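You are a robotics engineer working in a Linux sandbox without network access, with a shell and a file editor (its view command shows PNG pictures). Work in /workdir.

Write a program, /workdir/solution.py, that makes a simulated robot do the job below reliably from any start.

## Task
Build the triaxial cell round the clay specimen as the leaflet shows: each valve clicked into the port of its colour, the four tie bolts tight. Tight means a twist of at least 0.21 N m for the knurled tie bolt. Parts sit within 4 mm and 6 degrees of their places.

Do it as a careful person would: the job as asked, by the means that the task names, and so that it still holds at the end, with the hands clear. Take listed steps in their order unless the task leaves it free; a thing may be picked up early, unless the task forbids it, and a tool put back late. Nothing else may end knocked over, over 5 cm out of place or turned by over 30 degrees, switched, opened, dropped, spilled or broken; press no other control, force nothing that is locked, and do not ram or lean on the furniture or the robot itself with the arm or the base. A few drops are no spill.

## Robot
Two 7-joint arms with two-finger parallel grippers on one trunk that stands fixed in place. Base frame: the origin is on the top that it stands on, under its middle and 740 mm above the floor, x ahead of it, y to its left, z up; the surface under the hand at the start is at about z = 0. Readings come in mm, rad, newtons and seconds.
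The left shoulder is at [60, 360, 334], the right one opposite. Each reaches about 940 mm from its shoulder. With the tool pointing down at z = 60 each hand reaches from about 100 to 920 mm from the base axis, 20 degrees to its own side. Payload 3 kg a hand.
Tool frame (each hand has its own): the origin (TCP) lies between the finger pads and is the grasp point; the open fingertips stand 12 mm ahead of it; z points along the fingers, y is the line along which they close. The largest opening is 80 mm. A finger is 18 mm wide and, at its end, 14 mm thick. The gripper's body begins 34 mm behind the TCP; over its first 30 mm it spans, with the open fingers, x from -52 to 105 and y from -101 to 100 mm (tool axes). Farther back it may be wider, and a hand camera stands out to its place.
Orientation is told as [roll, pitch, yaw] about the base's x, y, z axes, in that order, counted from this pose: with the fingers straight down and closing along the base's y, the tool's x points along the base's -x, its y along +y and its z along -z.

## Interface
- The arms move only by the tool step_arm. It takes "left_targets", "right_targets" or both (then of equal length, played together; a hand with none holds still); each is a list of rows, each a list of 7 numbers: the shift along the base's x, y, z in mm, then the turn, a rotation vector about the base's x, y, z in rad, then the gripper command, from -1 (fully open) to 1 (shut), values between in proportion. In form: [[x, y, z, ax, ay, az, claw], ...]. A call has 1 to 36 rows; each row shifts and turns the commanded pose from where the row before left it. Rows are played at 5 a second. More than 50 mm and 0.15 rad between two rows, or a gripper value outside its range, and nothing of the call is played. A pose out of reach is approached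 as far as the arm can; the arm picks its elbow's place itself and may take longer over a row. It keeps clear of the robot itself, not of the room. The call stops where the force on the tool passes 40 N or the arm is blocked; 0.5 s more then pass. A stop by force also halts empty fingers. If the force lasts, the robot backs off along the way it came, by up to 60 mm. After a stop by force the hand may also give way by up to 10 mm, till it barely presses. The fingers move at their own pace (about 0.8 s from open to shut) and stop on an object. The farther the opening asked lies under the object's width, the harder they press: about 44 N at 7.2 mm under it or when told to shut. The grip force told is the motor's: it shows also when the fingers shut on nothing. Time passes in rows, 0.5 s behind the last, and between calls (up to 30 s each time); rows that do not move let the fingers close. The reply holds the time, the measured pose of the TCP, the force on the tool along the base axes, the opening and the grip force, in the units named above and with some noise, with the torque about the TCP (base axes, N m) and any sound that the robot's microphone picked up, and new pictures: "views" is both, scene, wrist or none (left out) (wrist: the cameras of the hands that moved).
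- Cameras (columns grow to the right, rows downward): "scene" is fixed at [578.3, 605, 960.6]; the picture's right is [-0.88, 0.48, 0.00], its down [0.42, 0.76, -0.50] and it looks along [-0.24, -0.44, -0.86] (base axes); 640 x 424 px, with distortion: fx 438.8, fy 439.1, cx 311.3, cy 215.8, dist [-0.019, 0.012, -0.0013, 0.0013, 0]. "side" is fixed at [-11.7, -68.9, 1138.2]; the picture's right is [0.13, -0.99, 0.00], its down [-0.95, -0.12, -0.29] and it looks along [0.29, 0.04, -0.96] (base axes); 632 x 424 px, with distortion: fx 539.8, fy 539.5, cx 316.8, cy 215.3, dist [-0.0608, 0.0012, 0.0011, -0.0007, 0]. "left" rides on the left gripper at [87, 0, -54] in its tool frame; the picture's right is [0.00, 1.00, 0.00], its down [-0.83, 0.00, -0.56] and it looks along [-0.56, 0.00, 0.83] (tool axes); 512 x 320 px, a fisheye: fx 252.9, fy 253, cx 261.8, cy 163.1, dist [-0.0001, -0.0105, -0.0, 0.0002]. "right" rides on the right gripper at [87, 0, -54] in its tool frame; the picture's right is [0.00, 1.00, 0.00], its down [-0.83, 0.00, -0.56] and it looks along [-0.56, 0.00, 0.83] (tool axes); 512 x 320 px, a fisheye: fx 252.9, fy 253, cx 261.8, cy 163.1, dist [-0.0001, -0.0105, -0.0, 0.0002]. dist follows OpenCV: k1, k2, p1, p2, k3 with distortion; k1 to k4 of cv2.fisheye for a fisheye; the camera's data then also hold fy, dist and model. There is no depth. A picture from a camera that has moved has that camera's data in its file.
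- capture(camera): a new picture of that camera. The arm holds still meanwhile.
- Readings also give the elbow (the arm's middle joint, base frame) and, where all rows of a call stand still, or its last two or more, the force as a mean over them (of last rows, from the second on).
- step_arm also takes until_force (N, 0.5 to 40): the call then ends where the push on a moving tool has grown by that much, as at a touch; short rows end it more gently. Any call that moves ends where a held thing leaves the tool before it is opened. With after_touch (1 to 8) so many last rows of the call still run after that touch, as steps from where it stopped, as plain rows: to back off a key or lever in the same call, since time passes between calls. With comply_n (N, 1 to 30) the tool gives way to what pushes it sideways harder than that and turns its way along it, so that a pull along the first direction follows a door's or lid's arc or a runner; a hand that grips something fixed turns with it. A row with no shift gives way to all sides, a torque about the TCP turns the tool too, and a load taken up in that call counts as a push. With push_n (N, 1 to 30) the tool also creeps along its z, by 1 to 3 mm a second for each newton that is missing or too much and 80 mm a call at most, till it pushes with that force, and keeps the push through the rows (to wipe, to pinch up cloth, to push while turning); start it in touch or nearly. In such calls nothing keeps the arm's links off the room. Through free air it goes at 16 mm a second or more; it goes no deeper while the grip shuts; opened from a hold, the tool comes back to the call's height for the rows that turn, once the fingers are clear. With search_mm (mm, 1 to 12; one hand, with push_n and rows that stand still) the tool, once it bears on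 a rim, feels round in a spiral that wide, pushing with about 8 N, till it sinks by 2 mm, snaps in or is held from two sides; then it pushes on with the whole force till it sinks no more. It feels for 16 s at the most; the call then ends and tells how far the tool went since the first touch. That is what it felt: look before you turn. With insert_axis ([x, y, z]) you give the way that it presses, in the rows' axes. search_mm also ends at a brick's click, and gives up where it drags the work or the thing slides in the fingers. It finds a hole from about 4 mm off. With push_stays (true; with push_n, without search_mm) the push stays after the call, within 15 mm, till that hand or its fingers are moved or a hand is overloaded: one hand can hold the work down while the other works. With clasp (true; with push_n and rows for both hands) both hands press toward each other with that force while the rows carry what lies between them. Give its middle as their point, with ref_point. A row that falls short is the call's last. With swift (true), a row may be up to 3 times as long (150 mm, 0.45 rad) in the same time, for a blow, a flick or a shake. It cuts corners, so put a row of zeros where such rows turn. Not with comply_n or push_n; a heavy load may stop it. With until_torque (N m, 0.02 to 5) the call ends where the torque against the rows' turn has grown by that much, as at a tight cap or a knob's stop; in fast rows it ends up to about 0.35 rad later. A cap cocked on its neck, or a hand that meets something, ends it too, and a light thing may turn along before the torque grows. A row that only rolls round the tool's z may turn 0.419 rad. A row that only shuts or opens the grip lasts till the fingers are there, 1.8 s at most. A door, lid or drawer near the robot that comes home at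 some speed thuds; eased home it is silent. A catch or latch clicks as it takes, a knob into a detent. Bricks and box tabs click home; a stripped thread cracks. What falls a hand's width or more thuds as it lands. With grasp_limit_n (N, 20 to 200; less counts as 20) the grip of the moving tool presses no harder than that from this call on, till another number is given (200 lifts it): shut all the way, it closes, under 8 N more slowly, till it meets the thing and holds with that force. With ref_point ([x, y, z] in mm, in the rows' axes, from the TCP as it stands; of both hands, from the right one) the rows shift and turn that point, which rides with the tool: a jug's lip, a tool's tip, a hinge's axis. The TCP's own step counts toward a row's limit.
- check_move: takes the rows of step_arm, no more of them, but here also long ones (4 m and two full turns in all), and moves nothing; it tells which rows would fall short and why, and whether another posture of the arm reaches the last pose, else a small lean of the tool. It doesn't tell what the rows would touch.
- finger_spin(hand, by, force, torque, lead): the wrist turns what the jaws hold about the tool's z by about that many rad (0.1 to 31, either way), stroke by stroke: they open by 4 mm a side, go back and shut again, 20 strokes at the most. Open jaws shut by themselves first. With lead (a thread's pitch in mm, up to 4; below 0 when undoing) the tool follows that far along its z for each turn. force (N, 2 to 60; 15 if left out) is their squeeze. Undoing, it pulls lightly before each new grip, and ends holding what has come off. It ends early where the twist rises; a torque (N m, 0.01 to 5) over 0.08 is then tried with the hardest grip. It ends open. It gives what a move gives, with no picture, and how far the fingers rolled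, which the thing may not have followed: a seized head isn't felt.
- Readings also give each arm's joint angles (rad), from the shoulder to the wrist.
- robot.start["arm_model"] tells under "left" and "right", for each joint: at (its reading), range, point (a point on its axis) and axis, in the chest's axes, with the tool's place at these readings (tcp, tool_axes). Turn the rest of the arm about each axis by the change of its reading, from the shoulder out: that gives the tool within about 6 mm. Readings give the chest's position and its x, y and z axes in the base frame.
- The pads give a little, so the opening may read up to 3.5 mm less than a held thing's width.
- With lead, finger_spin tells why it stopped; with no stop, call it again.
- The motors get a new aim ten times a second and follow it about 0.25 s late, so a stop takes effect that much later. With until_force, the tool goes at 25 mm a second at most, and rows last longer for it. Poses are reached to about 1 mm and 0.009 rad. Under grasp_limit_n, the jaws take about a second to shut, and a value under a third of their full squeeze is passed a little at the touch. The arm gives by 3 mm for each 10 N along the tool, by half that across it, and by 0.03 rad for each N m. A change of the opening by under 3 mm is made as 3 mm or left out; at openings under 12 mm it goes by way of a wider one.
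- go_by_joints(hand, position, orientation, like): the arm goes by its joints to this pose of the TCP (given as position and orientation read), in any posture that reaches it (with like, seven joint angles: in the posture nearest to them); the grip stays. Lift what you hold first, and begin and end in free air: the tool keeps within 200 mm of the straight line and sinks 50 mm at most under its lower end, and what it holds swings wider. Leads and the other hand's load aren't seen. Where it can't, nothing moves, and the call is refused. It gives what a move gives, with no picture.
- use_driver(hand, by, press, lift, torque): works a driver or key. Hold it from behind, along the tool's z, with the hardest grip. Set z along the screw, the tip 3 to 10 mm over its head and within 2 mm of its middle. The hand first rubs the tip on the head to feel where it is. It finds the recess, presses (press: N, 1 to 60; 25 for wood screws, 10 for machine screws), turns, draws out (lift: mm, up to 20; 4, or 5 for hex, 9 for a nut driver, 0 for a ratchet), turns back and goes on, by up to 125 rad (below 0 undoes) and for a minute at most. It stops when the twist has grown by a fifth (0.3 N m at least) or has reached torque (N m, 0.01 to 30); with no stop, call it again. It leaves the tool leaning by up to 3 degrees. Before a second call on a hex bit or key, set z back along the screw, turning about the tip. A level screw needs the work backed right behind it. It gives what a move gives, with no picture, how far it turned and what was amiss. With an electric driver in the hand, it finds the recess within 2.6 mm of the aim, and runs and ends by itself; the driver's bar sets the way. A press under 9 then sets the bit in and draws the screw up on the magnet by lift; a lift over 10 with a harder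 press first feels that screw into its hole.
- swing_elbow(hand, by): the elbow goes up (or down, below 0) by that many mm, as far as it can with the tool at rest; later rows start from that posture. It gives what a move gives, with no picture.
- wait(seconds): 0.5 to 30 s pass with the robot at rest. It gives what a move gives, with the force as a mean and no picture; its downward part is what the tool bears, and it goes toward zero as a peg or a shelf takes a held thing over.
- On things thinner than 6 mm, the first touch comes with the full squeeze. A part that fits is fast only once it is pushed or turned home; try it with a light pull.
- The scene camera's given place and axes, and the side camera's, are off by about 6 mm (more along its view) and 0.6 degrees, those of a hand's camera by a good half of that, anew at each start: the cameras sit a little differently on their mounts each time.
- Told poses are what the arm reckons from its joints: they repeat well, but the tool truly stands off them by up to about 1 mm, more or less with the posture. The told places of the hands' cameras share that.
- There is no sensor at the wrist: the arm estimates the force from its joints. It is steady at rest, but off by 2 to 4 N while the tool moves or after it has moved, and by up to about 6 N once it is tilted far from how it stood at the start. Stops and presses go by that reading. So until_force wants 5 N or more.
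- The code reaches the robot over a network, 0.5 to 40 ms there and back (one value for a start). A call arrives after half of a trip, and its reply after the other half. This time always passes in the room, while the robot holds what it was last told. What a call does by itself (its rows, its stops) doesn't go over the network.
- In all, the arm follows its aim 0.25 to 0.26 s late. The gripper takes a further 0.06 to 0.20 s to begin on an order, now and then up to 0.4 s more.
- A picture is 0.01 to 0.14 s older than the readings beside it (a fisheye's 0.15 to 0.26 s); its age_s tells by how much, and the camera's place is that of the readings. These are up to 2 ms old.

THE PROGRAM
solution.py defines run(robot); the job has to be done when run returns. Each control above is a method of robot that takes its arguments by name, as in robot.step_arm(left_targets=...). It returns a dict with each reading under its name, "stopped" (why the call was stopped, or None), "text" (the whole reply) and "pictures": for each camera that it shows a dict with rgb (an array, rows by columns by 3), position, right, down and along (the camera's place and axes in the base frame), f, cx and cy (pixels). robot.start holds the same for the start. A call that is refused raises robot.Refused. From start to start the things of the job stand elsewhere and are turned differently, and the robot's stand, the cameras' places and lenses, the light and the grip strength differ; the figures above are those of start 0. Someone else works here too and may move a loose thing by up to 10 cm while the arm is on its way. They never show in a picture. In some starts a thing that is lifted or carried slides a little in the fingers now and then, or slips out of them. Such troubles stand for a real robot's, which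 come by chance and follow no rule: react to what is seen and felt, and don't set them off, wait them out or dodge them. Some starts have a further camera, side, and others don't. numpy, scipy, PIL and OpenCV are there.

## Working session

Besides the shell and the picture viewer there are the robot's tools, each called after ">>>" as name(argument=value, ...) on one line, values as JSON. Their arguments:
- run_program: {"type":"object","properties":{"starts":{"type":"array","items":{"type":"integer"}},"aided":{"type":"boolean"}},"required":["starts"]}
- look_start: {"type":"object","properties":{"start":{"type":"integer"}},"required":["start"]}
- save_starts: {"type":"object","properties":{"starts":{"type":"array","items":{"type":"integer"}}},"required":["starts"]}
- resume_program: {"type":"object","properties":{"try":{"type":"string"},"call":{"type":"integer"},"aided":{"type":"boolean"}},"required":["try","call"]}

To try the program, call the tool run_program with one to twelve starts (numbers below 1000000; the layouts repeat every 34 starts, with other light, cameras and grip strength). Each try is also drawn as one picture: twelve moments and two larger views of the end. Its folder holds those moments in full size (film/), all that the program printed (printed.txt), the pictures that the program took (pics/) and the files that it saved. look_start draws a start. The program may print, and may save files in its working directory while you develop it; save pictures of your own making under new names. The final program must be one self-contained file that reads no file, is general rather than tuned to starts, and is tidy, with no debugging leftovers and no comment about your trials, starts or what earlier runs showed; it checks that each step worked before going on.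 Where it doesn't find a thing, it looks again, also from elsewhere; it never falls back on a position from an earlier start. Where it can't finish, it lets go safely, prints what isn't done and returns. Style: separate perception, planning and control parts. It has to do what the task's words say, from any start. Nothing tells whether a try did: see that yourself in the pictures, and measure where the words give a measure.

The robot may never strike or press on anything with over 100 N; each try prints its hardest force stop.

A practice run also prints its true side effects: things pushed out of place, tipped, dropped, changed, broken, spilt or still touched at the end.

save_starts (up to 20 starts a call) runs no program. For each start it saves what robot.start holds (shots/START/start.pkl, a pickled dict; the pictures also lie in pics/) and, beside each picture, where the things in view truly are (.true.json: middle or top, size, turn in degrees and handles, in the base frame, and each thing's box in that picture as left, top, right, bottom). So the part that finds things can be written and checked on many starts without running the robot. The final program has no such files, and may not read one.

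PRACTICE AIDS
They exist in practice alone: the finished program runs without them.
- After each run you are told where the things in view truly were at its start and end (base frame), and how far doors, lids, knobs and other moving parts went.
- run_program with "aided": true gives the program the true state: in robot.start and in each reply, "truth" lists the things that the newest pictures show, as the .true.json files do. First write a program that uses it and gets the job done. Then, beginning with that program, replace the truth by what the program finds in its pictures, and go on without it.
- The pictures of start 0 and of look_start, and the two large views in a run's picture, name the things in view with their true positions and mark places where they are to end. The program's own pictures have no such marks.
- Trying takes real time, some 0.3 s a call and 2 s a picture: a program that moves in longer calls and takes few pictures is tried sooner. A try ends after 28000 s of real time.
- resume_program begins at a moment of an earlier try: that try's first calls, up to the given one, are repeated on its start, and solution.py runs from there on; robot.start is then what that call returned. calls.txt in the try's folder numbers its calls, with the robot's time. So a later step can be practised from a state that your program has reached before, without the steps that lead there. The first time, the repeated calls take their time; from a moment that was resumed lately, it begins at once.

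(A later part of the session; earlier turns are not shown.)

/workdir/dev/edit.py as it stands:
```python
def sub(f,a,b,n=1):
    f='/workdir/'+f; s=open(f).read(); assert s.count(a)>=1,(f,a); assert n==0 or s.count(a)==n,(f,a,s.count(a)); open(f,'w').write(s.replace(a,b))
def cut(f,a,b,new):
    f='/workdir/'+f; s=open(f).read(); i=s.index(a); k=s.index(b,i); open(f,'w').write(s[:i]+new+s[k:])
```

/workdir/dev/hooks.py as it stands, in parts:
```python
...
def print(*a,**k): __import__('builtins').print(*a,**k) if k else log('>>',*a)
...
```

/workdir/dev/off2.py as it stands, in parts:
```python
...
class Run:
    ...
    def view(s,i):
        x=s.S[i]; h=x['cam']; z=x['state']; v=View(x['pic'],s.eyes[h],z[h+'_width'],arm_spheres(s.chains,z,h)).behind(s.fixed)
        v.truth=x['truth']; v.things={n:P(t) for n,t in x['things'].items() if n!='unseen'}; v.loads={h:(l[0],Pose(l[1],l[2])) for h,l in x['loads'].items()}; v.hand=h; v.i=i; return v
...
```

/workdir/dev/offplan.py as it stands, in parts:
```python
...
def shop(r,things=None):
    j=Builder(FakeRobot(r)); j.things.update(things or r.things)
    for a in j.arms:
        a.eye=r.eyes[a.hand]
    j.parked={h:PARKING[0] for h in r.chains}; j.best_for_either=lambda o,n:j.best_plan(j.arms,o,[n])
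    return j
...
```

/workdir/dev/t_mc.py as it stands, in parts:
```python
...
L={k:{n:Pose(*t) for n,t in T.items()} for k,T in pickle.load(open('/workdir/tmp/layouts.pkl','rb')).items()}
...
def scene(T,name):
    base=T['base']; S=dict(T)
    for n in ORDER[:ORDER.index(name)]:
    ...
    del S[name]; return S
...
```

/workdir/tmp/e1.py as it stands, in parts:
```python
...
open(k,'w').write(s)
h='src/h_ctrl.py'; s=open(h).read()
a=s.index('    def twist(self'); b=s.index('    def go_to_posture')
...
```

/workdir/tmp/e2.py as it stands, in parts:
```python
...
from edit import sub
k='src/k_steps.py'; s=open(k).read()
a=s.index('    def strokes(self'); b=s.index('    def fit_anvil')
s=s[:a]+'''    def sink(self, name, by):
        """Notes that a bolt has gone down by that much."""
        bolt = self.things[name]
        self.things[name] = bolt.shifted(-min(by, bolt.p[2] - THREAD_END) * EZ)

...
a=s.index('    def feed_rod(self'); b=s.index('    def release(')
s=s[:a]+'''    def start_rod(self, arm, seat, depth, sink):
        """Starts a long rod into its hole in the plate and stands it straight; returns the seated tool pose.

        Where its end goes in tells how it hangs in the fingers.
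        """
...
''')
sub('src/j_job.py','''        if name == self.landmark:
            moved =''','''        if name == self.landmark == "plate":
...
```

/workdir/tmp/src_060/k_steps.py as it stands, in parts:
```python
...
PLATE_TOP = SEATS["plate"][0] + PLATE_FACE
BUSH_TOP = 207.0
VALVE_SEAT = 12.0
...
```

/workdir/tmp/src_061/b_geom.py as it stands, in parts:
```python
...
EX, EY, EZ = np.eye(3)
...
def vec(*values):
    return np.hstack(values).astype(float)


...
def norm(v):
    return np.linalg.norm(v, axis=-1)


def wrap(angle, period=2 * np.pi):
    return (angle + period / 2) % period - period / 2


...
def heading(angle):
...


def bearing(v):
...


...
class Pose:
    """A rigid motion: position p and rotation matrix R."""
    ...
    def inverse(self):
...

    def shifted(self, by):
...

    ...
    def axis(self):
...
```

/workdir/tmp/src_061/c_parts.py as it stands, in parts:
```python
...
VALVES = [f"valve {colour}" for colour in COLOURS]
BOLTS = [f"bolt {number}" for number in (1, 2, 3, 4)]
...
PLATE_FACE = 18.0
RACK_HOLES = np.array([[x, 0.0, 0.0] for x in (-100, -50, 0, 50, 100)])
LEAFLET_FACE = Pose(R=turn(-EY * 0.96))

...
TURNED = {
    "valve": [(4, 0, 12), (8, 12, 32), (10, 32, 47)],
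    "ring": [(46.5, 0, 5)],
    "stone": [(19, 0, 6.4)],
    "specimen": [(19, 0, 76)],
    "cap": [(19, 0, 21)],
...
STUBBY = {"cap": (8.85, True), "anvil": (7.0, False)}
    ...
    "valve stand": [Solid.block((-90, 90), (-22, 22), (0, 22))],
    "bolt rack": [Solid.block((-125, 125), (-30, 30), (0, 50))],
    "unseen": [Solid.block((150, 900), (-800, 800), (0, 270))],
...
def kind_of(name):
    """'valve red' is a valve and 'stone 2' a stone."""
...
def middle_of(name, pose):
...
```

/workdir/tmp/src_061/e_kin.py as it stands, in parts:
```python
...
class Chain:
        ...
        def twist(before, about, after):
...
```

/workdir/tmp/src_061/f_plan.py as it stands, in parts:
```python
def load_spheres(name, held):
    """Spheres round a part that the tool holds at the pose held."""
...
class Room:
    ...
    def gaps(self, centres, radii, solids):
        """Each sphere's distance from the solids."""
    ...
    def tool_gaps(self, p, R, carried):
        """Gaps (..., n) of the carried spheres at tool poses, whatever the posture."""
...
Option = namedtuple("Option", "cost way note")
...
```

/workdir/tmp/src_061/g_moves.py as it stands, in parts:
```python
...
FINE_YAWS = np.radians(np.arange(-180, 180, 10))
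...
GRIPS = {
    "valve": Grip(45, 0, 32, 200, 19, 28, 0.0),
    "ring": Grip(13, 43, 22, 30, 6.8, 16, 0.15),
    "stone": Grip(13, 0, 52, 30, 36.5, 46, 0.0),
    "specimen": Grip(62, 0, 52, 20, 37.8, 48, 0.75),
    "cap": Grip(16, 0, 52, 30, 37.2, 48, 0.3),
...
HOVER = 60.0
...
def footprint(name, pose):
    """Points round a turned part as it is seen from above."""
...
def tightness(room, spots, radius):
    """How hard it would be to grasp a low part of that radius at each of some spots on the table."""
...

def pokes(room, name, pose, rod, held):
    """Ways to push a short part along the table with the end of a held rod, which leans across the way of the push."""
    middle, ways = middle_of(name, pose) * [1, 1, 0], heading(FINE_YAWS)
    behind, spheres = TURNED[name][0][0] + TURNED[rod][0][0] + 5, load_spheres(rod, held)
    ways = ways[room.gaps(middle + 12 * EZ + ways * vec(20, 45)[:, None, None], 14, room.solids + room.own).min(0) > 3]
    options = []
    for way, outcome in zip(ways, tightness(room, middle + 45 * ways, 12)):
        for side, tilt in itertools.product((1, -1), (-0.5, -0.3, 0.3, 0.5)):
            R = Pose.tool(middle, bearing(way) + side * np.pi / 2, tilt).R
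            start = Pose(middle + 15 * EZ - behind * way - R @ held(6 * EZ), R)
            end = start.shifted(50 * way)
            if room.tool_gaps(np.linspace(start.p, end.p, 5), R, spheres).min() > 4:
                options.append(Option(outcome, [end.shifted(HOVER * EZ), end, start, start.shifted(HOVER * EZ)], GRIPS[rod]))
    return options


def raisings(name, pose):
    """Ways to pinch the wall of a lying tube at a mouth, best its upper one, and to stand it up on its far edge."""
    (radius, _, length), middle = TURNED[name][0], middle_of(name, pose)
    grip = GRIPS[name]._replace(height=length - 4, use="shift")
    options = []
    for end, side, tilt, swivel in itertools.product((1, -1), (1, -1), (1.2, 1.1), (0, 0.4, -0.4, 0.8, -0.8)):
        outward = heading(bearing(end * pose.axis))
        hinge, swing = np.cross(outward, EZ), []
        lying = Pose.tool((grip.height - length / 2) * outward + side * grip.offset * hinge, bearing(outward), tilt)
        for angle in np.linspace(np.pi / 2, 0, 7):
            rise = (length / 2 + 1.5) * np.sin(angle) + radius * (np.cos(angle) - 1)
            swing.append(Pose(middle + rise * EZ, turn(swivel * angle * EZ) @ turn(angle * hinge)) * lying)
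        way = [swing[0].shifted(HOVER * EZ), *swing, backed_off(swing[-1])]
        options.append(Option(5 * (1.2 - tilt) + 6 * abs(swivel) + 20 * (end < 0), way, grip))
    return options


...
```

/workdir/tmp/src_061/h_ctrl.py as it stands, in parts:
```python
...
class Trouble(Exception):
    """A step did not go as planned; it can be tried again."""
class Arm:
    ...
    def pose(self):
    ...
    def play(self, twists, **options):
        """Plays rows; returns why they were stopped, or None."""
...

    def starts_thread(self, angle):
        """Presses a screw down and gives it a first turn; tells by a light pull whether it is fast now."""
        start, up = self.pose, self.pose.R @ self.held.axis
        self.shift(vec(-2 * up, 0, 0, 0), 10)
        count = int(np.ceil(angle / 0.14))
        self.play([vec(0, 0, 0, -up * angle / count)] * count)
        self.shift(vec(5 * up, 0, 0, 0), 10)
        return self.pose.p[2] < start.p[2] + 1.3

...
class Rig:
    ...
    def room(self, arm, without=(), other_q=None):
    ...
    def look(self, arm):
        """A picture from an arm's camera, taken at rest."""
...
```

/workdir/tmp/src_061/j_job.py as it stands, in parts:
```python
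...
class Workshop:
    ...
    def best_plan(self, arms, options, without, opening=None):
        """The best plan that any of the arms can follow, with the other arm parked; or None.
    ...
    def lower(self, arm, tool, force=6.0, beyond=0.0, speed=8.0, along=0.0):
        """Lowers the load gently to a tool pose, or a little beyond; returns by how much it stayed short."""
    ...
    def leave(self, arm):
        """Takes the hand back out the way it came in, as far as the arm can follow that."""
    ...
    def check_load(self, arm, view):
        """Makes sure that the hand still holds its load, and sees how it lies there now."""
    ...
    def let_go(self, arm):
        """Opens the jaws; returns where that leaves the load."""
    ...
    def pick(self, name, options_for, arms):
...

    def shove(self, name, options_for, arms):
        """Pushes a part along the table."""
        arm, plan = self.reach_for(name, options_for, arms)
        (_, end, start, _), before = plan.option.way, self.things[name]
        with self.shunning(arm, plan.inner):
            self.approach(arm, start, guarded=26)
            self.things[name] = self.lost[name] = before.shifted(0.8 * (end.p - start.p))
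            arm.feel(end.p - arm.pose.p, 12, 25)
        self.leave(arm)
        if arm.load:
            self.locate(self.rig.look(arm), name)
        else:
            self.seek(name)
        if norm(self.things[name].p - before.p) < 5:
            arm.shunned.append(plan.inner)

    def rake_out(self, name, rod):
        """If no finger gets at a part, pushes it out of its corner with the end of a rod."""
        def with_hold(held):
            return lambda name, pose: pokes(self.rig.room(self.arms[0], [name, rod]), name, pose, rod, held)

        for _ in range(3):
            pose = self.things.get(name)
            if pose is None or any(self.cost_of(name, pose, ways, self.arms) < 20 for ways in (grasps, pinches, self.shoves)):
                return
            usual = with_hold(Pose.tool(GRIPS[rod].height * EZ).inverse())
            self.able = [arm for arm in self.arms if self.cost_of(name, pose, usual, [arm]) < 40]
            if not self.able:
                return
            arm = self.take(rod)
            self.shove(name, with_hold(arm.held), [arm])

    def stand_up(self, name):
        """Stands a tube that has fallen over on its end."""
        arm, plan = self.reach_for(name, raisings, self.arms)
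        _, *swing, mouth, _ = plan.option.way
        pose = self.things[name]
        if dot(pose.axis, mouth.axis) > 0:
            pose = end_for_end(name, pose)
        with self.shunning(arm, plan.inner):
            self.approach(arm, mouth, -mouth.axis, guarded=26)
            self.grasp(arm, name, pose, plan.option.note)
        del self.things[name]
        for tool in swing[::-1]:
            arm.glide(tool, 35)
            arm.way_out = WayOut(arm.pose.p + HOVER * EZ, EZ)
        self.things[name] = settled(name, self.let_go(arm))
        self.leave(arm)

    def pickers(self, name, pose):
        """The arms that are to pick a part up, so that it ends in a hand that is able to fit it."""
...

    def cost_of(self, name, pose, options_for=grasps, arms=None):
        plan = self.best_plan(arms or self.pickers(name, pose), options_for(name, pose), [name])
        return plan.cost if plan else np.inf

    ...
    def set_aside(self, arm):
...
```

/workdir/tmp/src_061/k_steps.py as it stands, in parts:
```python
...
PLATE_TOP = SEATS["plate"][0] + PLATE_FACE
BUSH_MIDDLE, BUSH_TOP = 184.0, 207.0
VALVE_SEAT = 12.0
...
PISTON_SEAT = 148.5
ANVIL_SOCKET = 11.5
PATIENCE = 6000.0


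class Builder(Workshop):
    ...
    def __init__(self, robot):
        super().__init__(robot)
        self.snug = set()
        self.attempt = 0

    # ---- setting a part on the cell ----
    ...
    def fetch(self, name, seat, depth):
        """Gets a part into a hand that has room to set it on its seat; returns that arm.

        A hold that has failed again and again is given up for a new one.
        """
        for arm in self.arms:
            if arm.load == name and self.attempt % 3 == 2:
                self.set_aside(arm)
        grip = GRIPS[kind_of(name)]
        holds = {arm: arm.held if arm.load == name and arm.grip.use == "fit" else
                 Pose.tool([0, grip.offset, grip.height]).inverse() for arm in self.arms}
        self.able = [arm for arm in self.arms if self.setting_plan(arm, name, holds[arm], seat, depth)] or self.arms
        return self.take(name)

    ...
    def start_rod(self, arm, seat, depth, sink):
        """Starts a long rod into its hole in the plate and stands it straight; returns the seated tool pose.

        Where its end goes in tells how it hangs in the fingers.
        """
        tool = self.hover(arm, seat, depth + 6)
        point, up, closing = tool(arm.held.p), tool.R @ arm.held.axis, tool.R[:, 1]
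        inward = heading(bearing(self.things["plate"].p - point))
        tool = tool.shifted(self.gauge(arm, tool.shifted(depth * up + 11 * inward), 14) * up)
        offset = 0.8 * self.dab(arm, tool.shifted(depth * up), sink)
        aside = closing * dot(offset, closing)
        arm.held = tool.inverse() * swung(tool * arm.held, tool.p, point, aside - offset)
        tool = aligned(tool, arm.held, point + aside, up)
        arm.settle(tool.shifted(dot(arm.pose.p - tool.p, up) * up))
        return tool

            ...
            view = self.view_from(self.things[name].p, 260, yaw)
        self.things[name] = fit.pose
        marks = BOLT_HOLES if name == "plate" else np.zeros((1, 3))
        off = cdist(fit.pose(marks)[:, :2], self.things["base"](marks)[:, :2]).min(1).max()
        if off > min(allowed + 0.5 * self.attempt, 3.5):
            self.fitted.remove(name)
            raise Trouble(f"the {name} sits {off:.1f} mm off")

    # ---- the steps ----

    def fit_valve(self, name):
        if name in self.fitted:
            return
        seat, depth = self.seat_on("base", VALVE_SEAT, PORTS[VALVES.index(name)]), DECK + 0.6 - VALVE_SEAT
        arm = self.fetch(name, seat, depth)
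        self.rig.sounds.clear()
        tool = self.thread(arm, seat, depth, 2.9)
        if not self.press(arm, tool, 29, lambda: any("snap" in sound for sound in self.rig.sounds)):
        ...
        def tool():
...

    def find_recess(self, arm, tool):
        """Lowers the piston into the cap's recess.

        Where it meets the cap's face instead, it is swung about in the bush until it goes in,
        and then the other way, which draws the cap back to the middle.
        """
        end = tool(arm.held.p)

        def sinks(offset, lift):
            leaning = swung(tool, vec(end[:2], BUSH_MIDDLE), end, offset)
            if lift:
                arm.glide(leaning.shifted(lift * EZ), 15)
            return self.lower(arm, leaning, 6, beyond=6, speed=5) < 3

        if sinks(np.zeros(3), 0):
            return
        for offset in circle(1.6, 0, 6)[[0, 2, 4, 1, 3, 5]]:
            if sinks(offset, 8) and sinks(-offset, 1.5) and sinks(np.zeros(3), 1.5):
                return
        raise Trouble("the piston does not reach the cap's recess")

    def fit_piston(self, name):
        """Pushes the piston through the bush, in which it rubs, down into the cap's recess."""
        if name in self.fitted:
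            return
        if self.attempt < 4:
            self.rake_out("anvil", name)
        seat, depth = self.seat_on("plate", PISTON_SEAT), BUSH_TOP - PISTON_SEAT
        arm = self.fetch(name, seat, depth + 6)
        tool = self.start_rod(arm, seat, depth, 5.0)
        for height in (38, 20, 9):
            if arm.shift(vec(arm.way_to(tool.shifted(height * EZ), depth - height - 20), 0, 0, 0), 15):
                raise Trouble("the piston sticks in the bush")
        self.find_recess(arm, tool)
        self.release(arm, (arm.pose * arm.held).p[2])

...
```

```bash
cd /workdir; grep -n 'fit_piston' runs/060_start62/log.txt | head; awk '/== fit_piston/{f=1} f' runs/060_start62/log.txt | grep -E 'lower|>>|stack|dab|gauge' | cut -c1-170 | head -24; echo; awk '/== fit_piston/{f=1} f' runs/061_start51/log.txt | grep -E 'lower|>>|stack|dab|gauge|until_force' | cut -c1-200 | sed -n 5,24p; cat tmp/x2.py | tail -20
```

```text
536:[1848.4] == fit_piston piston
557:[1908.8] == fit_piston piston
571:[1936.2] !! stack {'cap': [-4.7, 2.0], 'yaw': -123.0, 'base': [251.7, 93.0], 'byaw': 3.0, 'tilt': [0, 1]} last seen 1933.6 step_arm [ -1.67   1.42 -16.16   0.     0.     0.  ] by feel < lower < fit_piston < persist L p=[250.2, 94.3, 258.9] F=[3.3, -3.3, -2.6] Tz=0.14 w=11.9 g=44.3
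576:[1940.4] == fit_piston piston
593:[1967.9] == fit_piston piston
610:[1996.8] == fit_piston piston
633:[2043.6] == fit_piston piston
651:[2078.7] !! stack {'cap': [-5.7, 2.0], 'yaw': -123.0, 'base': [251.7, 94.0], 'byaw': 3.0, 'tilt': [0, 1]} last seen 2076.3 step_arm [ -0.56   0.69 -15.12   0.     0.     0.  ] by feel < lower < fit_piston < persist L p=[250.4, 94.7, 258.7] F=[2.2, -2.8, 1.6] Tz=0.0 w=11.9 g=44.0
[1892.8]    lower short -1.2 end off [ 0.4 -0.4 -1.2] end [263.   92.8 205.8]
[1893.7]    gauge -0.7 held [  0.29  -0.42 105.9 ]
[1897.1]    lower short 0.6 end off [-0.4 -0.2  0.6] end [251.1  93.  201.1]
[1897.1]    dab in at [-0.44 -0.19 -0.  ]
[1904.6]    lower short 4.5 end off [0.5 0.2 4.5] end [252.   93.1 153. ]
[1904.6] >> Trouble: the piston does not reach the cap's recess.
[1921.7]    lower short -0.1 end off [-0.3 -0.2 -0.1] end [262.2  93.1 206.9]
[1922.5]    gauge 0.4 held [ -0.04  -0.76 106.2 ]
[1927.8]    lower short 3.4 end off [-1.8  0.1  3.4] end [249.7  93.4 203.9]
[1927.8]    dab in at [-1.78  0.05 -0.  ]
[1936.2] !! stack {'cap': [-4.7, 2.0], 'yaw': -123.0, 'base': [251.7, 93.0], 'byaw': 3.0, 'tilt': [0, 1]} last seen 1933.6 step_arm [ -1.67   1.42 -16.16   0.     0.     
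[1936.2]    lower short 4.2 end off [ 1.4 -1.3  4.3] end [252.6  91.4 152.8]
[1936.2] >> Trouble: the piston does not reach the cap's recess.
[1939.3] !! stack {'cap': [-4.7, 2.0], 'yaw': -123.0, 'base': [251.7, 93.0], 'byaw': 3.0, 'tilt': [0, 0]} last seen 1937.4 step_arm [ 0.   0.  95.5  0.   0.   0. ] by gli
[1950.3]    lower short -0.6 end off [-0.1 -0.3 -0.6] end [262.3  93.  206.4]
[1951.2]    gauge -0.1 held [ -1.38  -0.59 105.99]
[1955.7]    lower short 0.7 end off [-1.2  0.4  0.7] end [250.2  93.7 201.2]
[1955.7]    dab in at [-1.22  0.37 -0.  ]
[1963.8]    lower short 4.3 end off [ 1.  -0.6  4.3] end [252.4  92.5 152.8]
[1963.8] >> Trouble: the piston does not reach the cap's recess.
[1978.2]    lower short -0.4 end off [ 0.4 -0.8 -0.4] end [262.7  92.7 206.6]
[1979.1]    gauge 0.1 held [ -2.48  -0.69 105.97]
[1984.3]    lower short 0.9 end off [-0.9  0.3  0.9] end [250.4  93.8 201.4]
[1984.3]    dab in at [-0.9   0.31 -0.  ]

[1866.2]     step_arm {'until_force': 6.0} L p=[375.7, 126.2, 307.1] F=[-2.1, -1.0, -0.8] Tz=-0.2 w=11.8 g=43.9 
[1866.2]    lower short 0.5 end off [ 0.1 -0.2  0.5] end [374.9 126.5 201. ]
[1866.2]    dab in at [ 0.11 -0.22 -0.  ]
[1873.7]     step_arm {'until_force': 6} L p=[375.3, 126.3, 254.3] F=[-2.2, -1.6, 0.5] Tz=0.01 w=11.8 g=43.6 @ 10 (left hand): touch
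[1873.7]    lower short -0.3 end off [-0.2  0.  -0.3] end [374.5 126.7 148.2]
[1876.8]     step_arm {'until_force': 6} L p=[372.9, 126.9, 258.8] F=[2.2, -0.9, -3.9] Tz=-0.17 w=11.8 g=43.4 @ 8 (left hand): touch
[1876.8]    lower short 4.3 end off [0.1 0.4 4.2] end [376.4 127.1 152.8]
[1879.2]     step_arm {'until_force': 6} L p=[374.9, 124.8, 262.0] F=[-3.0, 4.6, -1.9] Tz=-0.02 w=11.8 g=44.2 @ 4 (left hand): touch
[1879.2]    lower short 7.5 end off [-0.2  0.6  7.4] end [373.8 128.6 156. ]
[1881.3]     step_arm {'until_force': 6} L p=[376.1, 128.1, 262.2] F=[-2.3, -0.1, -2.6] Tz=0.01 w=11.8 g=44.3 @ 3 (left hand): touch
[1881.3]    lower short 7.7 end off [-0.6  0.2  7.6] end [373.4 125.5 156.2]
[1883.4]     step_arm {'until_force': 6} L p=[373.9, 124.8, 262.2] F=[-1.2, 4.0, -3.2] Tz=0.07 w=11.8 g=44.3 @ 4 (left hand): touch
[1883.4]    lower short 7.7 end off [-0.1 -0.4  7.6] end [375.5 127.7 156.2]
[1885.5]     step_arm {'until_force': 6} L p=[376.7, 125.8, 262.1] F=[-6.9, 1.2, -3.0] Tz=0.03 w=11.8 g=43.9 @ 3 (left hand): touch
[1885.5]    lower short 7.6 end off [0.3 0.  7.5] end [373.4 126.7 156.1]
[1888.0]     step_arm {'until_force': 6} L p=[374.2, 128.3, 260.1] F=[-0.6, 0.1, -1.0] Tz=-0.07 w=11.8 g=43.8 @ 6 (left hand): touch
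[1888.0]    lower short 5.6 end off [-0.2 -0.8  5.5] end [375.4 124.5 154.1]
[1888.0] >> Trouble: the piston does not reach the cap's recess.
[1901.3]     step_arm {'until_force': 7} L p=[386.2, 126.2, 312.9] F=[-0.3, -1.0, -3.1] Tz=-0.03 w=11.8 g=44.5 @ 13 (left hand): touch
[1901.3]    lower short -0.1 end off [ 0.8  0.1 -0.1] end [386.4 127.1 206.9]
traced(Builder,'dab',lambda s,r,*a,**k:f'in at {r}')
traced(Arm,'starts_thread',lambda s,r,*a:f'{r} {state(s)}')
traced(Arm,'wind',lambda a,r,*x:f'{r[0]:.2f} {r[1]} '+str([(t['centre'][2],t['yaw']) for t in a.rig.reply.get('truth') or [] if t['name'].startswith('knur')]))
traced(Builder,'press',lambda s,r,arm,tool,*a:f'{r} {state(arm)} short {arm.pose.p[2]-tool.p[2]:.1f}')
traced(Builder,'inspect',lambda s,r,n,view,*a:f'{n} ok')
traced(Builder,'gauge',lambda s,r,arm,*a:f'{r:.1f} held {arm.held.p}')
traced(Builder,'rake_out')
_fr=Builder.find_recess
def _fr2(s,arm,tool):
    if int(abs(s.rig.robot.start['left_position'][1])*10)%2: return _fr(s,arm,tool)
    n=[0]
    def low(*a,**k):
        r=Builder.lower(s,*a,**k); n[0]+=1
        log('SWING',state(arm),[(t['name'][-6:],t['centre'],t['tilt']) for t in s.rig.reply.get('truth') or [] if t['name'] in('loading piston','specimen top cap','top plate')])
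        return 99 if n[0]==1 else r
    s.lower=low
    try: return _fr(s,arm,tool)
    finally: del s.lower
Builder.find_recess=_fr2
LIMIT['clock']=3100
```

```bash
cd /workdir; cat > tmp/e.py <<'EOF'
import sys; sys.path.insert(0,'/workdir/dev')
from edit import *
sub('src/k_steps.py','BUSH_MIDDLE, BUSH_TOP = 184.0, 207.0','BUSH_TOP = 207.0')
cut('src/k_steps.py','    def find_recess','    def fit_piston','''    def find_recess(self, arm, tool):
        """Lowers the piston into the cap's recess.  If it rests on the rim, twisting it draws the cap to the middle."""
        self.lower(arm, tool, 6, beyond=6, speed=5)
        for angle in (0.6, -1.2, 1.2, -0.6, None):
            if arm.pose.p[2] < tool.p[2] + 2.5:
                return
            if angle:
                arm.twist(angle, down=1.2)
        raise Trouble("the piston does not reach the cap's recess")

''')
sub('src/h_ctrl.py','''    def starts_thread(self, angle):''','''    def twist(self, angle, down=0.0):
        """Turns the load clockwise about its own axis, and takes it down along that meanwhile."""
        up, count = self.pose.R @ self.held.axis, int(np.ceil(abs(angle) / 0.14))
        self.play([vec(-down * up, -angle * up) / count] * count)

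    def starts_thread(self, angle):''')
sub('src/h_ctrl.py','''        count = int(np.ceil(angle / 0.14))
        self.play([vec(0, 0, 0, -up * angle / count)] * count)
''','''        self.twist(angle)
''')
EOF
python3 tmp/e.py; ./build.sh; cd dev; sed -n 1,40p t_mc.py; cat offplan.py | head -30; (timeout 550 python3 t_init.py $(seq 0 16) > ../tmp/i0.txt &  timeout 550 python3 t_init.py $(seq 17 33) > ../tmp/i1.txt; wait); cat ../tmp/i0.txt ../tmp/i1.txt
```

```text
2940 solution.py
from offplan import *
import sys,time
L={k:{n:Pose(*t) for n,t in T.items()} for k,T in pickle.load(open('/workdir/tmp/layouts.pkl','rb')).items()}
r=Run('057_start2'); j=shop(r,r.view(90).things)
ORDER=VALVES+list(SEATS)+BOLTS+['piston','anvil']
def scene(T,name):
    base=T['base']; S=dict(T)
    for n in ORDER[:ORDER.index(name)]:
        S[n]=Pose.flat(vec(base(PORTS[VALVES.index(n)])[:2],12)) if n in VALVES else Pose.flat(vec(base(BOLT_HOLES[BOLTS.index(n)])[:2],12)) if n in BOLTS else Pose.flat(vec(base.p[:2],SEATS.get(n,(148,))[0]),base.yaw)
    del S[name]; return S
def sample(kind,rng):
    while True:
        k=list(L)[rng.integers(len(L))]; T=L[k]; name=rng.choice([n for n in ORDER if kind_of(n)==kind]); S=scene(T,name); j.things.clear(); j.things.update(S)
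        yaw=rng.uniform(0,6.28); home=middle_of(name,T[name])*[1,1,0]; look=look_of(name); rest=next(x for x in look.rests if abs(x.pose.axis[2])<0.5)
        out={'valve':0,'specimen':50,'bolt':rng.uniform(110,150),'piston':rng.uniform(70,130),'anvil':0,'cap':0}[kind]
        if kind in STUBBY: rest=look.rests[rng.choice([0,0,1,2])]
        c=home+out*heading(yaw)+rng.normal(0,35 if out==0 else 10)*heading(yaw)+rng.normal(0,35)*heading(yaw+1.57)
        room=j.rig.room(j.arms[0])
        for rs in [rest]+(list(look.leanings[:4]) if kind=='bolt' else []):
            p=Pose.flat(c,yaw)*rs.pose
            pts=np.vstack([np.c_[p(np.linspace(a,b,12)[:,None]*EZ),np.full(12,rr)][(2 if b-a<3*rr else 1):-(2 if b-a<3*rr else 1)] for rr,a,b in TURNED[kind]])
            if room.gaps(pts[:,:3],pts[:,3],room.solids+room.own).min()>0: j.things[name]=p; return k,name,p
if __name__=='__main__':
  for kind in sys.argv[2:]:
    rng=np.random.default_rng(5); res=[]; t=time.time()
    for i in range(int(sys.argv[1])):
        k,n,p=sample(kind,rng); j.able=j.arms
        how='d'
        if not j.cost_of(n,p)<50:
            how='p' if j.cost_of(n,p,pinches,j.arms)<50 else 's' if j.cost_of(n,p,j.shoves,j.arms)<50 else '-'
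            if hasattr(j,'drags') and how in 's-' and j.cost_of(n,p,j.drags,j.arms)<50: how={'s':'b','-':'g'}[how]
        res.append(how)
    print(kind,''.join(res),{h:res.count(h) for h in set(res)},round(time.time()-t),flush=True)
from off2 import *
class FakeRobot:
    class Refused(Exception): pass
    def __init__(s,r):
        s.start=dict(r.st); s.start['pictures']={h:next(x['pic'] for x in r.S if x['cam']==h) for h in r.chains}
def shop(r,things=None):
    j=Builder(FakeRobot(r)); j.things.update(things or r.things)
    for a in j.arms:
        a.eye=r.eyes[a.hand]
    j.parked={h:PARKING[0] for h in r.chains}; j.best_for_either=lambda o,n:j.best_plan(j.arms,o,[n])
    return j
def blockers(j,arm,tool,opening,without=()):
    car=arm.carried(opening,False); c=tool(car[:,:3]); out={}
    S={n:solids_of({n:p}) for n,p in j.things.items() if n not in without}; S['mast']=MAST; S['feet']=robot_solids(j.arms[0].chain)+robot_solids(j.arms[1].chain)
    for n,ss in S.items():
        g=np.min([s.distance(c)-car[:,3] for s in ss],0); k=g.argmin()
        if g[k]<8: out[n]=(round(g[k],1),car[k,:3].round().tolist())
    return out
def topview(j,size=1.0):
    im=np.full((int(760*size),int(1400*size),3),230,np.uint8)
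    f=lambda P:(np.c_[700-P[:,1],700-P[:,0]]*size).astype(np.int32)
    S=[(n,s) for n,p in j.things.items() for s in solids_of({n:p})]+[('',s) for s in MAST[:2]+robot_solids(j.arms[0].chain)+robot_solids(j.arms[1].chain)]
    for n,s in S:
        P=np.vstack([s.pose(c*s.half+circle(s.rounding,0,16)) for c in itertools.product((1,-1),repeat=3)])
        col={'valve red':(0,0,255),'valve blue':(255,0,0),'valve green':(0,160,0),'valve yellow':(0,190,220)}.get(n,(60,60,60))
        if n=='leaflet': P=j.things[n](grid((0,180),(-212,212),0))
        cv2.polylines(im,[cv2.convexHull(f(P))],True,col,1,cv2.LINE_AA)
    return im
if __name__=='__main__':
    import sys
0 ['valve red: dinf pinf s16.4', 'valve green: dinf p6.6 s11.8']
1 ['valve blue: dinf p8.8 s11.9', 'valve green: dinf p5.5 s9.2', 'valve yellow: d8.1 p3.8 s7.6']
2 ['valve blue: dinf p2.3 s8.2', 'valve yellow: dinf p2.3 s7.7']
3 ['valve red: dinf p3.1 s9.5', 'valve blue: dinf p5.4 s9.0']
4 ['valve red: dinf p16.7 s29.8', 'valve blue: dinf p10.6 s22.9', 'valve yellow: dinf p4.9 s10.7', 'stone 1: dinf p6.6 sinf', 'stone 2: dinf p7.0 sinf']
5 ['valve red: dinf p4.6 s9.1', 'valve green: dinf p3.5 s12.7', 'valve yellow: dinf p7.7 s23.6']
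6 ['valve red: dinf p3.4 s8.5', 'valve green: dinf p3.1 s7.7', 'specimen: d8.2 p6.2 sinf']
7 ['valve red: dinf p3.3 s7.7', 'valve green: d8.5 p6.5 s7.8', 'specimen: dinf p8.7 sinf']
8 ['valve red: dinf p9.6 s23.3']
9 ['valve red: dinf p4.8 s27.3', 'valve blue: dinf p5.3 s10.4']
10 ['valve green: dinf p5.4 s8.4', 'anvil: dinf pinf sinf']
11 ['valve red: dinf p2.3 s7.4', 'valve yellow: d13.3 p4.6 s8.5']
12 ['valve red: dinf p4.5 s9.0', 'valve blue: dinf p20.7 s40.1', 'valve green: dinf p7.7 s18.7', 'valve yellow: dinf p5.1 s14.2']
13 ['valve red: dinf p8.0 s12.1']
14 ['valve red: dinf p7.3 s12.6', 'valve blue: dinf p3.6 s8.5']
15 ['valve red: dinf p5.1 s9.5', 'valve blue: dinf p3.5 s9.7', 'stone 1: dinf p6.9 sinf', 'stone 2: dinf p6.7 sinf']
17 ['valve blue: dinf p2.8 s7.6', 'valve yellow: dinf p3.7 s7.9', 'anvil: dinf p8.6 s9.4']
18 ['valve blue: dinf p6.4 s9.7', 'valve yellow: d7.1 p6.3 s8.8', 'stone 1: dinf p6.7 sinf', 'stone 2: dinf p5.3 sinf']
19 ['valve red: dinf p12.5 s33.6', 'valve yellow: dinf p7.0 s10.2']
20 ['valve red: dinf p6.4 s11.9', 'valve blue: dinf p2.7 s9.2']
21 ['valve red: dinf p2.5 s7.5', 'valve green: dinf p7.1 s10.0']
22 ['valve red: dinf p6.9 s15.3', 'valve blue: dinf p3.3 s10.0', 'stone 1: dinf p7.1 sinf', 'stone 2: dinf p5.8 sinf']
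23 []
24 ['valve yellow: dinf p3.0 s7.8', 'stone 1: dinf p6.7 sinf']
25 ['valve red: dinf p14.3 s23.1']
26 ['valve red: dinf p4.5 s8.5', 'valve blue: dinf p3.2 s8.7', 'stone 1: dinf p7.2 sinf', 'stone 2: dinf p6.9 sinf']
27 ['valve yellow: dinf p3.1 s10.5', 'stone 1: dinf p6.0 sinf']
28 ['valve blue: dinf p8.1 s10.6']
29 []
30 ['valve red: dinf p7.0 sinf', 'stone 1: dinf p12.1 sinf', 'stone 2: dinf p6.5 sinf']
31 ['valve yellow: dinf p4.3 s7.8', 'stone 1: dinf p6.5 sinf']
32 ['valve green: dinf p7.3 s10.2', 'valve yellow: dinf p3.6 s8.6', 'stone 1: dinf p7.1 sinf', 'stone 2: dinf p5.6 sinf']
33 []
```

```bash
cd /workdir; sed -n 1,150p src/f_plan.py; sed -n 110,218p src/d3_find.py | grep -n -A22 'def measure_around'
```

```text
def load_spheres(name, held):
    """Spheres round a part that the tool holds at the pose held."""
    kind = kind_of(name)
    if kind == "plate":
        parts = [beads([x, -46, 10], [x, 46, 10], 14, 1.3) for x in (-46, -15, 15, 46)]
    elif kind == "ring":
        parts = [np.c_[circle(43, 2.5, 16), np.full(16, 4.5)]]
    elif kind == "chamber":
        parts = [beads([0, 0, 46], [0, 0, 94], 48), np.c_[circle(38, 9, 16), np.full(16, 10)]]
    else:
        parts = []
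        for radius, bottom, top in TURNED[kind]:
            if top - bottom >= 2 * radius:
                parts.append(beads([0, 0, bottom + radius], [0, 0, top - radius], radius * 1.2, 1.5))
            else:
                half = (top - bottom) / 2
                parts.append(np.c_[circle(radius - half, bottom + half, 8), np.full(8, half + 1)])
    spheres = np.vstack(parts)
    return np.c_[held(spheres[:, :3]), spheres[:, 3]]


def robot_solids(chain):
    """The foot and column that an arm stands on."""
    foot = Pose([*chain.shoulder[:2], 0])
    shapes = [Solid.cylinder(72, 0, 80), Solid.cylinder(60, 0, 300), Solid.block((-160, 15), (-95, 95), (0, 18)),
              Solid.block((-145, 15), (-72, 72), (0, 85)), Solid.block((-115, 10), (-60, 60), (0, 120))]
    return [s.at(foot) for s in shapes]


def keep_out(chain):
    """Spheres round an arm's foot, which the robot does not let a hand enter."""
    return np.array([vec(chain.shoulder[:2], z, 103) for z in (73, 102, 131)])


MAST = [Solid.cylinder(46, 0, 85), Solid.block((-118, 74), (-30, 30), (80, 110)),
        Solid.cylinder(21, 0, 1000).at(Pose([-4, 0, 100], turn(-EY * 0.212)))]


class Room:
    """Tells how near one arm comes to everything else.  Gaps are capped at FAR."""

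    FAR = 60.0
    LINK_MARGIN = 18.0

    def __init__(self, chain, other, other_spheres, solids, shunned):
        self.chain, self.shunned = chain, shunned
        self.own = robot_solids(chain)
        self.solids = solids + MAST + robot_solids(other)
        self.other = np.vstack([other_spheres, beads(other.shoulder * [1, 1, 0.2], other.shoulder, 56, 1.2)])
        self.other[self.other[:, 3] > 40, 3] += self.LINK_MARGIN
        self.feet = [keep_out(chain), keep_out(other)]

    def gaps(self, centres, radii, solids):
        """Each sphere's distance from the solids."""
        gaps = np.full(centres.shape[:-1], self.FAR)
        radii = np.broadcast_to(radii, gaps.shape)
        low, high = (np.moveaxis(centres, -1, 0) + sign * (radii + self.FAR) for sign in (-1, 1))
        lowest, highest = low.reshape(3, -1).min(1, initial=np.inf), high.reshape(3, -1).max(1, initial=-np.inf)
        for solid in solids:
            extent = np.abs(solid.pose.R) @ (solid.half + solid.rounding * vec(1, 1, 0))
            first, last = solid.pose.p - extent, solid.pose.p + extent
            if (lowest < last).all() and (highest > first).all():
                near = (low[2] < last[2]) & (low[0] < last[0]) & (high[0] > first[0]) & (low[1] < last[1]) & (high[1] > first[1])
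                gaps[near] = np.minimum(gaps[near], solid.distance(centres[near]) - radii[near])
        return gaps

    def from_spheres(self, centres, radii, groups):
        """Each sphere's distance from groups of other spheres."""
        gaps = np.full(centres.shape[:-1], self.FAR)
        radii = np.broadcast_to(radii, gaps.shape)
        for group in groups:
            where, size = group[:, :3], group[:, 3]
            low, high = (where - size[:, None]).min(0) - self.FAR, (where + size[:, None]).max(0) + self.FAR
            near = ((centres + radii[..., None] > low) & (centres - radii[..., None] < high)).all(-1)
            if near.any():
                gaps[near] = np.minimum(gaps[near], (cdist(centres[near], where) - size).min(1) - radii[near])
        return gaps

    def tool_gaps(self, p, R, carried):
        """Gaps (..., n) of the carried spheres at tool poses, whatever the posture."""
        centres = carried[:, :3] @ np.swapaxes(R, -1, -2) + p[..., None, :]
        return np.minimum(self.gaps(centres, carried[:, 3], self.solids + self.own),
                          2 * self.from_spheres(centres, carried[:, 3], self.feet))

    def arm_gaps(self, q, carried):
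        """Gaps (..., n) of the links' spheres, then of the carried ones."""
        chain = self.chain
        centres = chain.spheres(q, carried)
        radii = vec(chain.links[:, 3], carried[:, 3])
        link = vec(chain.link_of, np.full(len(carried), 6))
        gaps = np.minimum(self.gaps(centres, radii, self.solids), self.from_spheres(centres, radii, [self.other]))
        gaps = np.minimum(gaps, 2 * self.from_spheres(centres, radii, self.feet))
        gaps[..., link == 0] = np.maximum(gaps[..., link == 0], self.FAR)
        outer, far = link >= 3, (link >= 4) & (radii > 12)
        gaps[..., outer] = np.minimum(gaps[..., outer], self.gaps(centres[..., outer, :], radii[outer], self.own))
        for k in np.flatnonzero(link <= 2):
            apart = norm(centres[..., far, :] - centres[..., k, None, :]) - radii[far] - radii[k]
            gaps[..., far] = np.minimum(gaps[..., far], apart + 10)
        lifted = np.flatnonzero(radii > 8)
        gaps[..., lifted] = np.minimum(gaps[..., lifted], centres[..., lifted, 2] - radii[lifted])
        return gaps, centres[..., 2] - radii


def ease(gaps, radii):
    """One figure for a set of gaps, in which fingers need less room than links.

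    15 is comfortable and 3 is the least that will do.
    """
    return (gaps * np.interp(radii, [5, 12, 25, 45], [3.5, 1.5, 1.3, 0.6])).min(-1)


def crowding(clearance):
    return np.where(clearance < 3, np.inf, np.maximum(18 - clearance, 0) ** 2 / 25)


def between(way, count):
    """Positions and rotations at count steps along each leg of a way of poses."""
    p, R = [way[0].p], [way[0].R]
    share = np.arange(1, count + 1)[:, None] / count
    for a, b in zip(way, way[1:]):
        twist = a.twist_to(b)
        p.extend(a.p + share * twist[:3])
        R.extend(turn(share * twist[3:]) @ a.R)
    return np.array(p), np.array(R)


# A way is a list of tool poses joined by straight moves.  It is entered at its last pose.
Option = namedtuple("Option", "cost way note")
Plan = namedtuple("Plan", "cost hand option entry inner")


def follow(room, q, p, R, carried):
    """Costs of running through the poses (n, steps) from postures q, and the last postures."""
    chain = room.chain
    radii = vec(chain.links[:, 3], carried[:, 3])
    cost, worst = np.zeros(len(q)), np.full(len(q), np.inf)
    q = q.copy()
    for k in range(p.shape[1]):
        live = np.flatnonzero(np.isfinite(cost))
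        moved = chain.track(q[live], p[live, k], R[live, k])
        slack = chain.slack(moved)
        sound = (slack > 0.04) & (np.abs(moved - q[live]).max(-1) < 0.6) & (moved[:, 3] > 0.62)
        sound &= norm(chain.forward(moved)[0] - p[live, k]) < 1.5
        q[live] = moved
        worst[live] = np.minimum(worst[live], ease(room.arm_gaps(moved, carried)[0], radii))
        strain = 25 * np.maximum(0.3 - slack, 0) ** 2 + 6 * np.maximum(1.0 - moved[:, 3], 0) ** 2
        cost[live] = np.where(sound & (worst[live] >= 3), np.maximum(cost[live], strain), np.inf)
    return cost + crowding(worst), q


29:def measure_around(views, name, guess):
30-    """Measures a part that rests on the table, from several starts round the guess if need be."""
31-    best = measure(views, name, guess, reach=6)
32-    for shift in np.vstack([circle(4, 0, 6), circle(8, 0, 8)]):
33-        if best.quality > 0.65:
34-            break
35-        fit = measure(views, name, guess.shifted(shift), reach=6)
36-        if fit.quality > best.quality + 0.08:
37-            best = fit
38-    return best
39-
40-
41-def mishaps(name, held):
42-    """How a part may have slid or swung in the fingers: poses to start from, and the spread round them."""
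43-    if kind_of(name) in ("stone", *STUBBY):
44-        return [held.shifted(-by * held.axis) for by in (2, 4, 6, 9, 12)], vec(0.4, 0.3, 2, 0.003, 0.01, 0.003)
45-    moves = itertools.product((0, -4, 4), (0, 4, 8, 12, -4), (0, -0.15, 0.15))
46-    return [Pose([x, 0, z], turn(EY * swing)) * held for x, z, swing in moves], vec(3, 0.3, 4, 0.003, 0.1, 0.003)
47-
48-
49-def measure_hanging(view, name, held):
50-    """A long rod's pose in the hand.  Only a wide swing shows well; the rest is left to be felt."""
51-    tool, spread = view.tool, vec(0.15, 0.3, 0.15, 0.003, 0, 0.003)
```

```bash
cd /workdir; cat > tmp/e.py <<'EOF'
import sys; sys.path.insert(0,'/workdir/dev')
from edit import *
cut('src/g_moves.py','def pokes(','def raisings(','''def pokes(room, name, pose, rod, held):
    """Ways to push a short part along the table with the end of a held rod, which leans across the way of the push."""
    middle, spheres, options = middle_of(name, pose) * [1, 1, 0], load_spheres(rod, held), []
    rim, radius = footprint(name, pose) - middle, TURNED[kind_of(rod)][0][0]
    for yaw, distance in itertools.product(FINE_YAWS, (45, 75)):
        way, aside = heading(yaw + vec(0, np.pi / 2))
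        path = middle + np.linspace(20, distance, 4)[:, None] * way
        if room.gaps(path + 12 * EZ, 14, room.solids + room.own).min() < 3:
            continue
        skew = abs(wrap(yaw - bearing(pose.axis), np.pi / 2)) * (abs(pose.axis[2]) < 0.8)
        cost = tightness(room, path[-1:], 12)[0] + distance / 60 + 4 * skew
        tip = middle + 11 * EZ + way * ((rim[np.abs(rim @ aside) < radius + 3] @ way).min() - radius - 4)
        for side, tilt in itertools.product((1, -1), (-0.7, -0.5, -0.3, 0.0, 0.3, 0.5, 0.7)):
            R = Pose.tool(middle, yaw + side * np.pi / 2, tilt).R
            start = Pose(tip - R @ held(3 * EZ), R)
            end = start.shifted((distance + 4) * way)
            if room.tool_gaps(np.linspace(start.p, end.p, 6), R, spheres).min() > 3:
                poses = [end.shifted(HOVER * EZ), end, start, start.shifted(HOVER * EZ)]
                options.append(Option(cost + 2 * abs(tilt), poses, GRIPS[kind_of(rod)]))
    return options


''')
cut('src/j_job.py','    def rake_out(','    def stand_up(','')
sub('src/j_job.py','''    def cost_of(self, name, pose, options_for=grasps, arms=None):
        plan = self.best_plan(arms or self.pickers(name, pose), options_for(name, pose), [name])
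''','''    def cost_of(self, name, pose, options_for=grasps, arms=None, without=()):
        plan = self.best_plan(arms or self.pickers(name, pose), options_for(name, pose), [name, *without])
''')
sub('src/j_job.py','''    def shove(self, name, options_for, arms):''','''    def pokes(self, rod, held):
        return lambda name, pose: pokes(self.rig.room(self.arms[0], [name, rod]), name, pose, rod, held)

    def shove(self, name, options_for, arms):''')
sub('src/c_parts.py','RACK_HOLES = np.array([[x, 0.0, 0.0] for x in (-100, -50, 0, 50, 100)])','RACK_HOLES = np.array([[x, 0.0, 0.0] for x in (-100, -50, 0, 50, 100)])\nRACK_FLOOR, RACK_TOP = 6.0, 50.0')
sub('src/c_parts.py','(-30, 30), (0, 50))]','(-30, 30), (0, RACK_TOP))]')
sub('src/k_steps.py','''        self.snug = set()
''','''        self.snug = set()
        self.borrowed = {}
''')
sub('src/k_steps.py','''        A hold that has failed again and again is given up for a new one.
        """
        for arm in self.arms:
            if arm.load == name and self.attempt % 3 == 2:
                self.set_aside(arm)
''','''        A hold that has failed again and again is given up for a new one.  The anvil is seen to
        while there still is a rod to reach it with.
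        """
        for arm in self.arms:
            if arm.load and (arm.load != name or self.attempt % 3 == 2):
                self.put_away(arm)
        if self.attempt < 4 and not any(arm.load for arm in self.arms):
            self.rake_out("anvil" if name in LAST_RODS else name)
''')
sub('src/k_steps.py','''ANVIL_SOCKET = 11.5
''','''ANVIL_SOCKET = 11.5
LAST_RODS = (BOLTS[-1], "piston")
''')
sub('src/k_steps.py','''        if self.attempt < 4:
            self.rake_out("anvil", name)
''','')
sub('src/k_steps.py','''"""Starts a long rod into its hole in the plate and stands it straight; returns the seated tool pose.''','''"""Starts a long rod into its hole and stands it straight; returns the seated tool pose.''')
sub('src/k_steps.py','''heading(bearing(self.things["plate"].p - point))''','''heading(bearing(self.things["base"].p - point))''')
sub('src/k_steps.py','''    # ---- the steps ----
''','''    # ---- a rod as a tool ----

    def is_cornered(self, name):
        """Whether a short part lies where no finger gets at it."""
        if kind_of(name) not in ("valve", *STUBBY) or name not in self.things:
            return False
        gone = LAST_RODS if name == "anvil" else ()
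        return all(self.cost_of(name, self.things[name], ways, self.arms, gone) > 20 for ways in (grasps, pinches, self.shoves))

    def raking_cost(self, name, rod, arm):
        """What it costs an arm to take a rod from the rack and to push a part with it."""
        if rod in self.fitted or rod not in self.things or self.things[rod].axis[2] < 0.8:
            return np.inf
        cost, held = self.cost_of(rod, self.things[rod], grasps, [arm]), Pose.tool(GRIPS[kind_of(rod)].height * EZ).inverse()
        return cost + self.cost_of(name, self.things[name], self.pokes(rod, held), [arm], [rod]) if cost < 20 else np.inf

    def rake_out(self, name):
        """If a part is cornered, pushes it out with the end of a rod that is borrowed from the rack."""
        if not self.is_cornered(name):
            return
        costs = {choice: self.raking_cost(name, *choice) for choice in itertools.product((*BOLTS, "piston"), self.arms)}
        rod, arm = min(costs, key=costs.get)
        if costs[rod, arm] > 50:
            return
        holes = self.things["bolt rack"](RACK_HOLES + RACK_FLOOR * EZ)
        self.borrowed[rod] = holes[norm(holes - self.things[rod].p).argmin()]
        self.pick(rod, grasps, [arm])
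        for _ in range(4):
            self.check_load(arm, self.rig.look(arm))
            self.shove(name, self.pokes(rod, arm.held), [arm])
            if not self.is_cornered(name):
                break
        self.put_away(arm)

    def put_away(self, arm):
        """Frees a hand: a borrowed rod goes back into its hole, anything else onto the table."""
        name, hole = arm.load, self.borrowed.pop(arm.load, None)
        if hole is None or arm.grip.use != "fit":
            return self.set_aside(arm)
        tool = self.start_rod(arm, lambda view: (hole, EZ), RACK_TOP - RACK_FLOOR, 8.0)
        if self.lower(arm, tool, 8, speed=20) > 12:
            raise Trouble(f"the {name} sticks in the rack")
        self.let_go(arm)
        self.things[name] = Pose(hole)
        self.leave(arm)

    # ---- the steps ----
''')
EOF
python3 tmp/e.py; ./build.sh; cat > dev/t_rake.py <<'EOF'
from t_mc import *
def show(name):
    t=time.time(); j.able=j.arms
    print(name,j.things[name].p.round(),'cornered',j.is_cornered(name),{(r,a.hand):round(float(c),1) for r in (*BOLTS,'piston') for a in j.arms if (c:=j.raking_cost(name,r,a))<99},round(time.time()-t),flush=True)
for first in('bolt 4','piston'):
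    T=L[10]; j.things.clear(); j.things.update(scene(T,first)); j.things[first]=T[first]; show('anvil')
for k,n in((4,'valve red'),(12,'valve blue'),(19,'valve red'),(25,'valve red'),(0,'valve red')):
    T=L[k]; j.things.clear(); j.things.update({a:p for a,p in T.items() if a not in VALVES or a==n}); show(n)
r=Run('061_start106'); j=shop(r,r.things); show('valve red')
v=next(r.view(i) for i in range(30,60) if 'valve red' in r.S[i]['things']); j.things['valve red']=v.things['valve red']; show('valve red')
EOF
cd dev; timeout 550 python3 t_rake.py
```

```text
2983 solution.py
anvil [ 172. -363.    0.] cornered True {('bolt 1', 'right'): 24.0, ('bolt 2', 'right'): 24.1, ('bolt 3', 'right'): 24.0, ('bolt 4', 'left'): 21.7, ('bolt 4', 'right'): 26.0} 13
anvil [ 172. -363.    0.] cornered True {('bolt 1', 'left'): 21.6, ('bolt 1', 'right'): 23.8, ('bolt 2', 'left'): 22.8, ('bolt 2', 'right'): 23.9, ('bolt 3', 'left'): 22.0, ('bolt 3', 'right'): 23.7, ('bolt 4', 'left'): 21.7, ('bolt 4', 'right'): 23.8, ('piston', 'left'): 19.3} 12
valve red [ 228. -296.    7.] cornered False {('bolt 1', 'left'): 7.4, ('bolt 1', 'right'): 25.7, ('bolt 2', 'left'): 8.7, ('bolt 2', 'right'): 12.0, ('bolt 3', 'left'): 8.6, ('bolt 3', 'right'): 9.6, ('bolt 4', 'left'): 8.6, ('bolt 4', 'right'): 12.6} 17
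valve blue [ 184. -407.    7.] cornered False {('bolt 1', 'left'): 14.5, ('bolt 1', 'right'): 10.9, ('bolt 2', 'left'): 17.4, ('bolt 2', 'right'): 16.4, ('bolt 3', 'left'): 19.5, ('bolt 3', 'right'): 15.9, ('bolt 4', 'left'): 17.9, ('bolt 4', 'right'): 15.9, ('piston', 'right'): 20.2} 13
valve red [ 199. -344.    7.] cornered False {('bolt 1', 'left'): 7.2, ('bolt 1', 'right'): 9.1, ('bolt 2', 'left'): 10.8, ('bolt 2', 'right'): 10.4, ('bolt 3', 'left'): 9.5, ('bolt 3', 'right'): 10.6, ('bolt 4', 'left'): 9.6, ('bolt 4', 'right'): 10.4, ('piston', 'left'): 17.1, ('piston', 'right'): 21.9} 17
valve red [ 120. -460.    7.] cornered False {('bolt 1', 'right'): 4.2, ('bolt 2', 'right'): 4.2, ('bolt 3', 'right'): 4.1, ('bolt 4', 'right'): 4.3, ('piston', 'right'): 10.5} 10
valve red [ 145. -302.    7.] cornered False {('bolt 1', 'left'): 6.7, ('bolt 1', 'right'): 10.8, ('bolt 2', 'left'): 6.5, ('bolt 2', 'right'): 19.2, ('bolt 3', 'left'): 6.5, ('bolt 3', 'right'): 17.6, ('bolt 4', 'left'): 6.7, ('bolt 4', 'right'): 18.8} 17
valve red [ 185. -266.    4.] cornered True {('bolt 1', 'right'): 26.6, ('bolt 2', 'left'): 24.6, ('bolt 2', 'right'): 27.9, ('bolt 3', 'left'): 24.9, ('bolt 3', 'right'): 30.7, ('bolt 4', 'left'): 22.3, ('bolt 4', 'right'): 32.4} 16
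valve red [ 230. -293.    7.] cornered True {('bolt 1', 'left'): 7.8, ('bolt 1', 'right'): 8.9, ('bolt 2', 'left'): 7.8, ('bolt 2', 'right'): 13.0, ('bolt 3', 'left'): 7.8, ('bolt 3', 'right'): 11.6, ('bolt 4', 'left'): 7.8, ('bolt 4', 'right'): 24.4} 22
```

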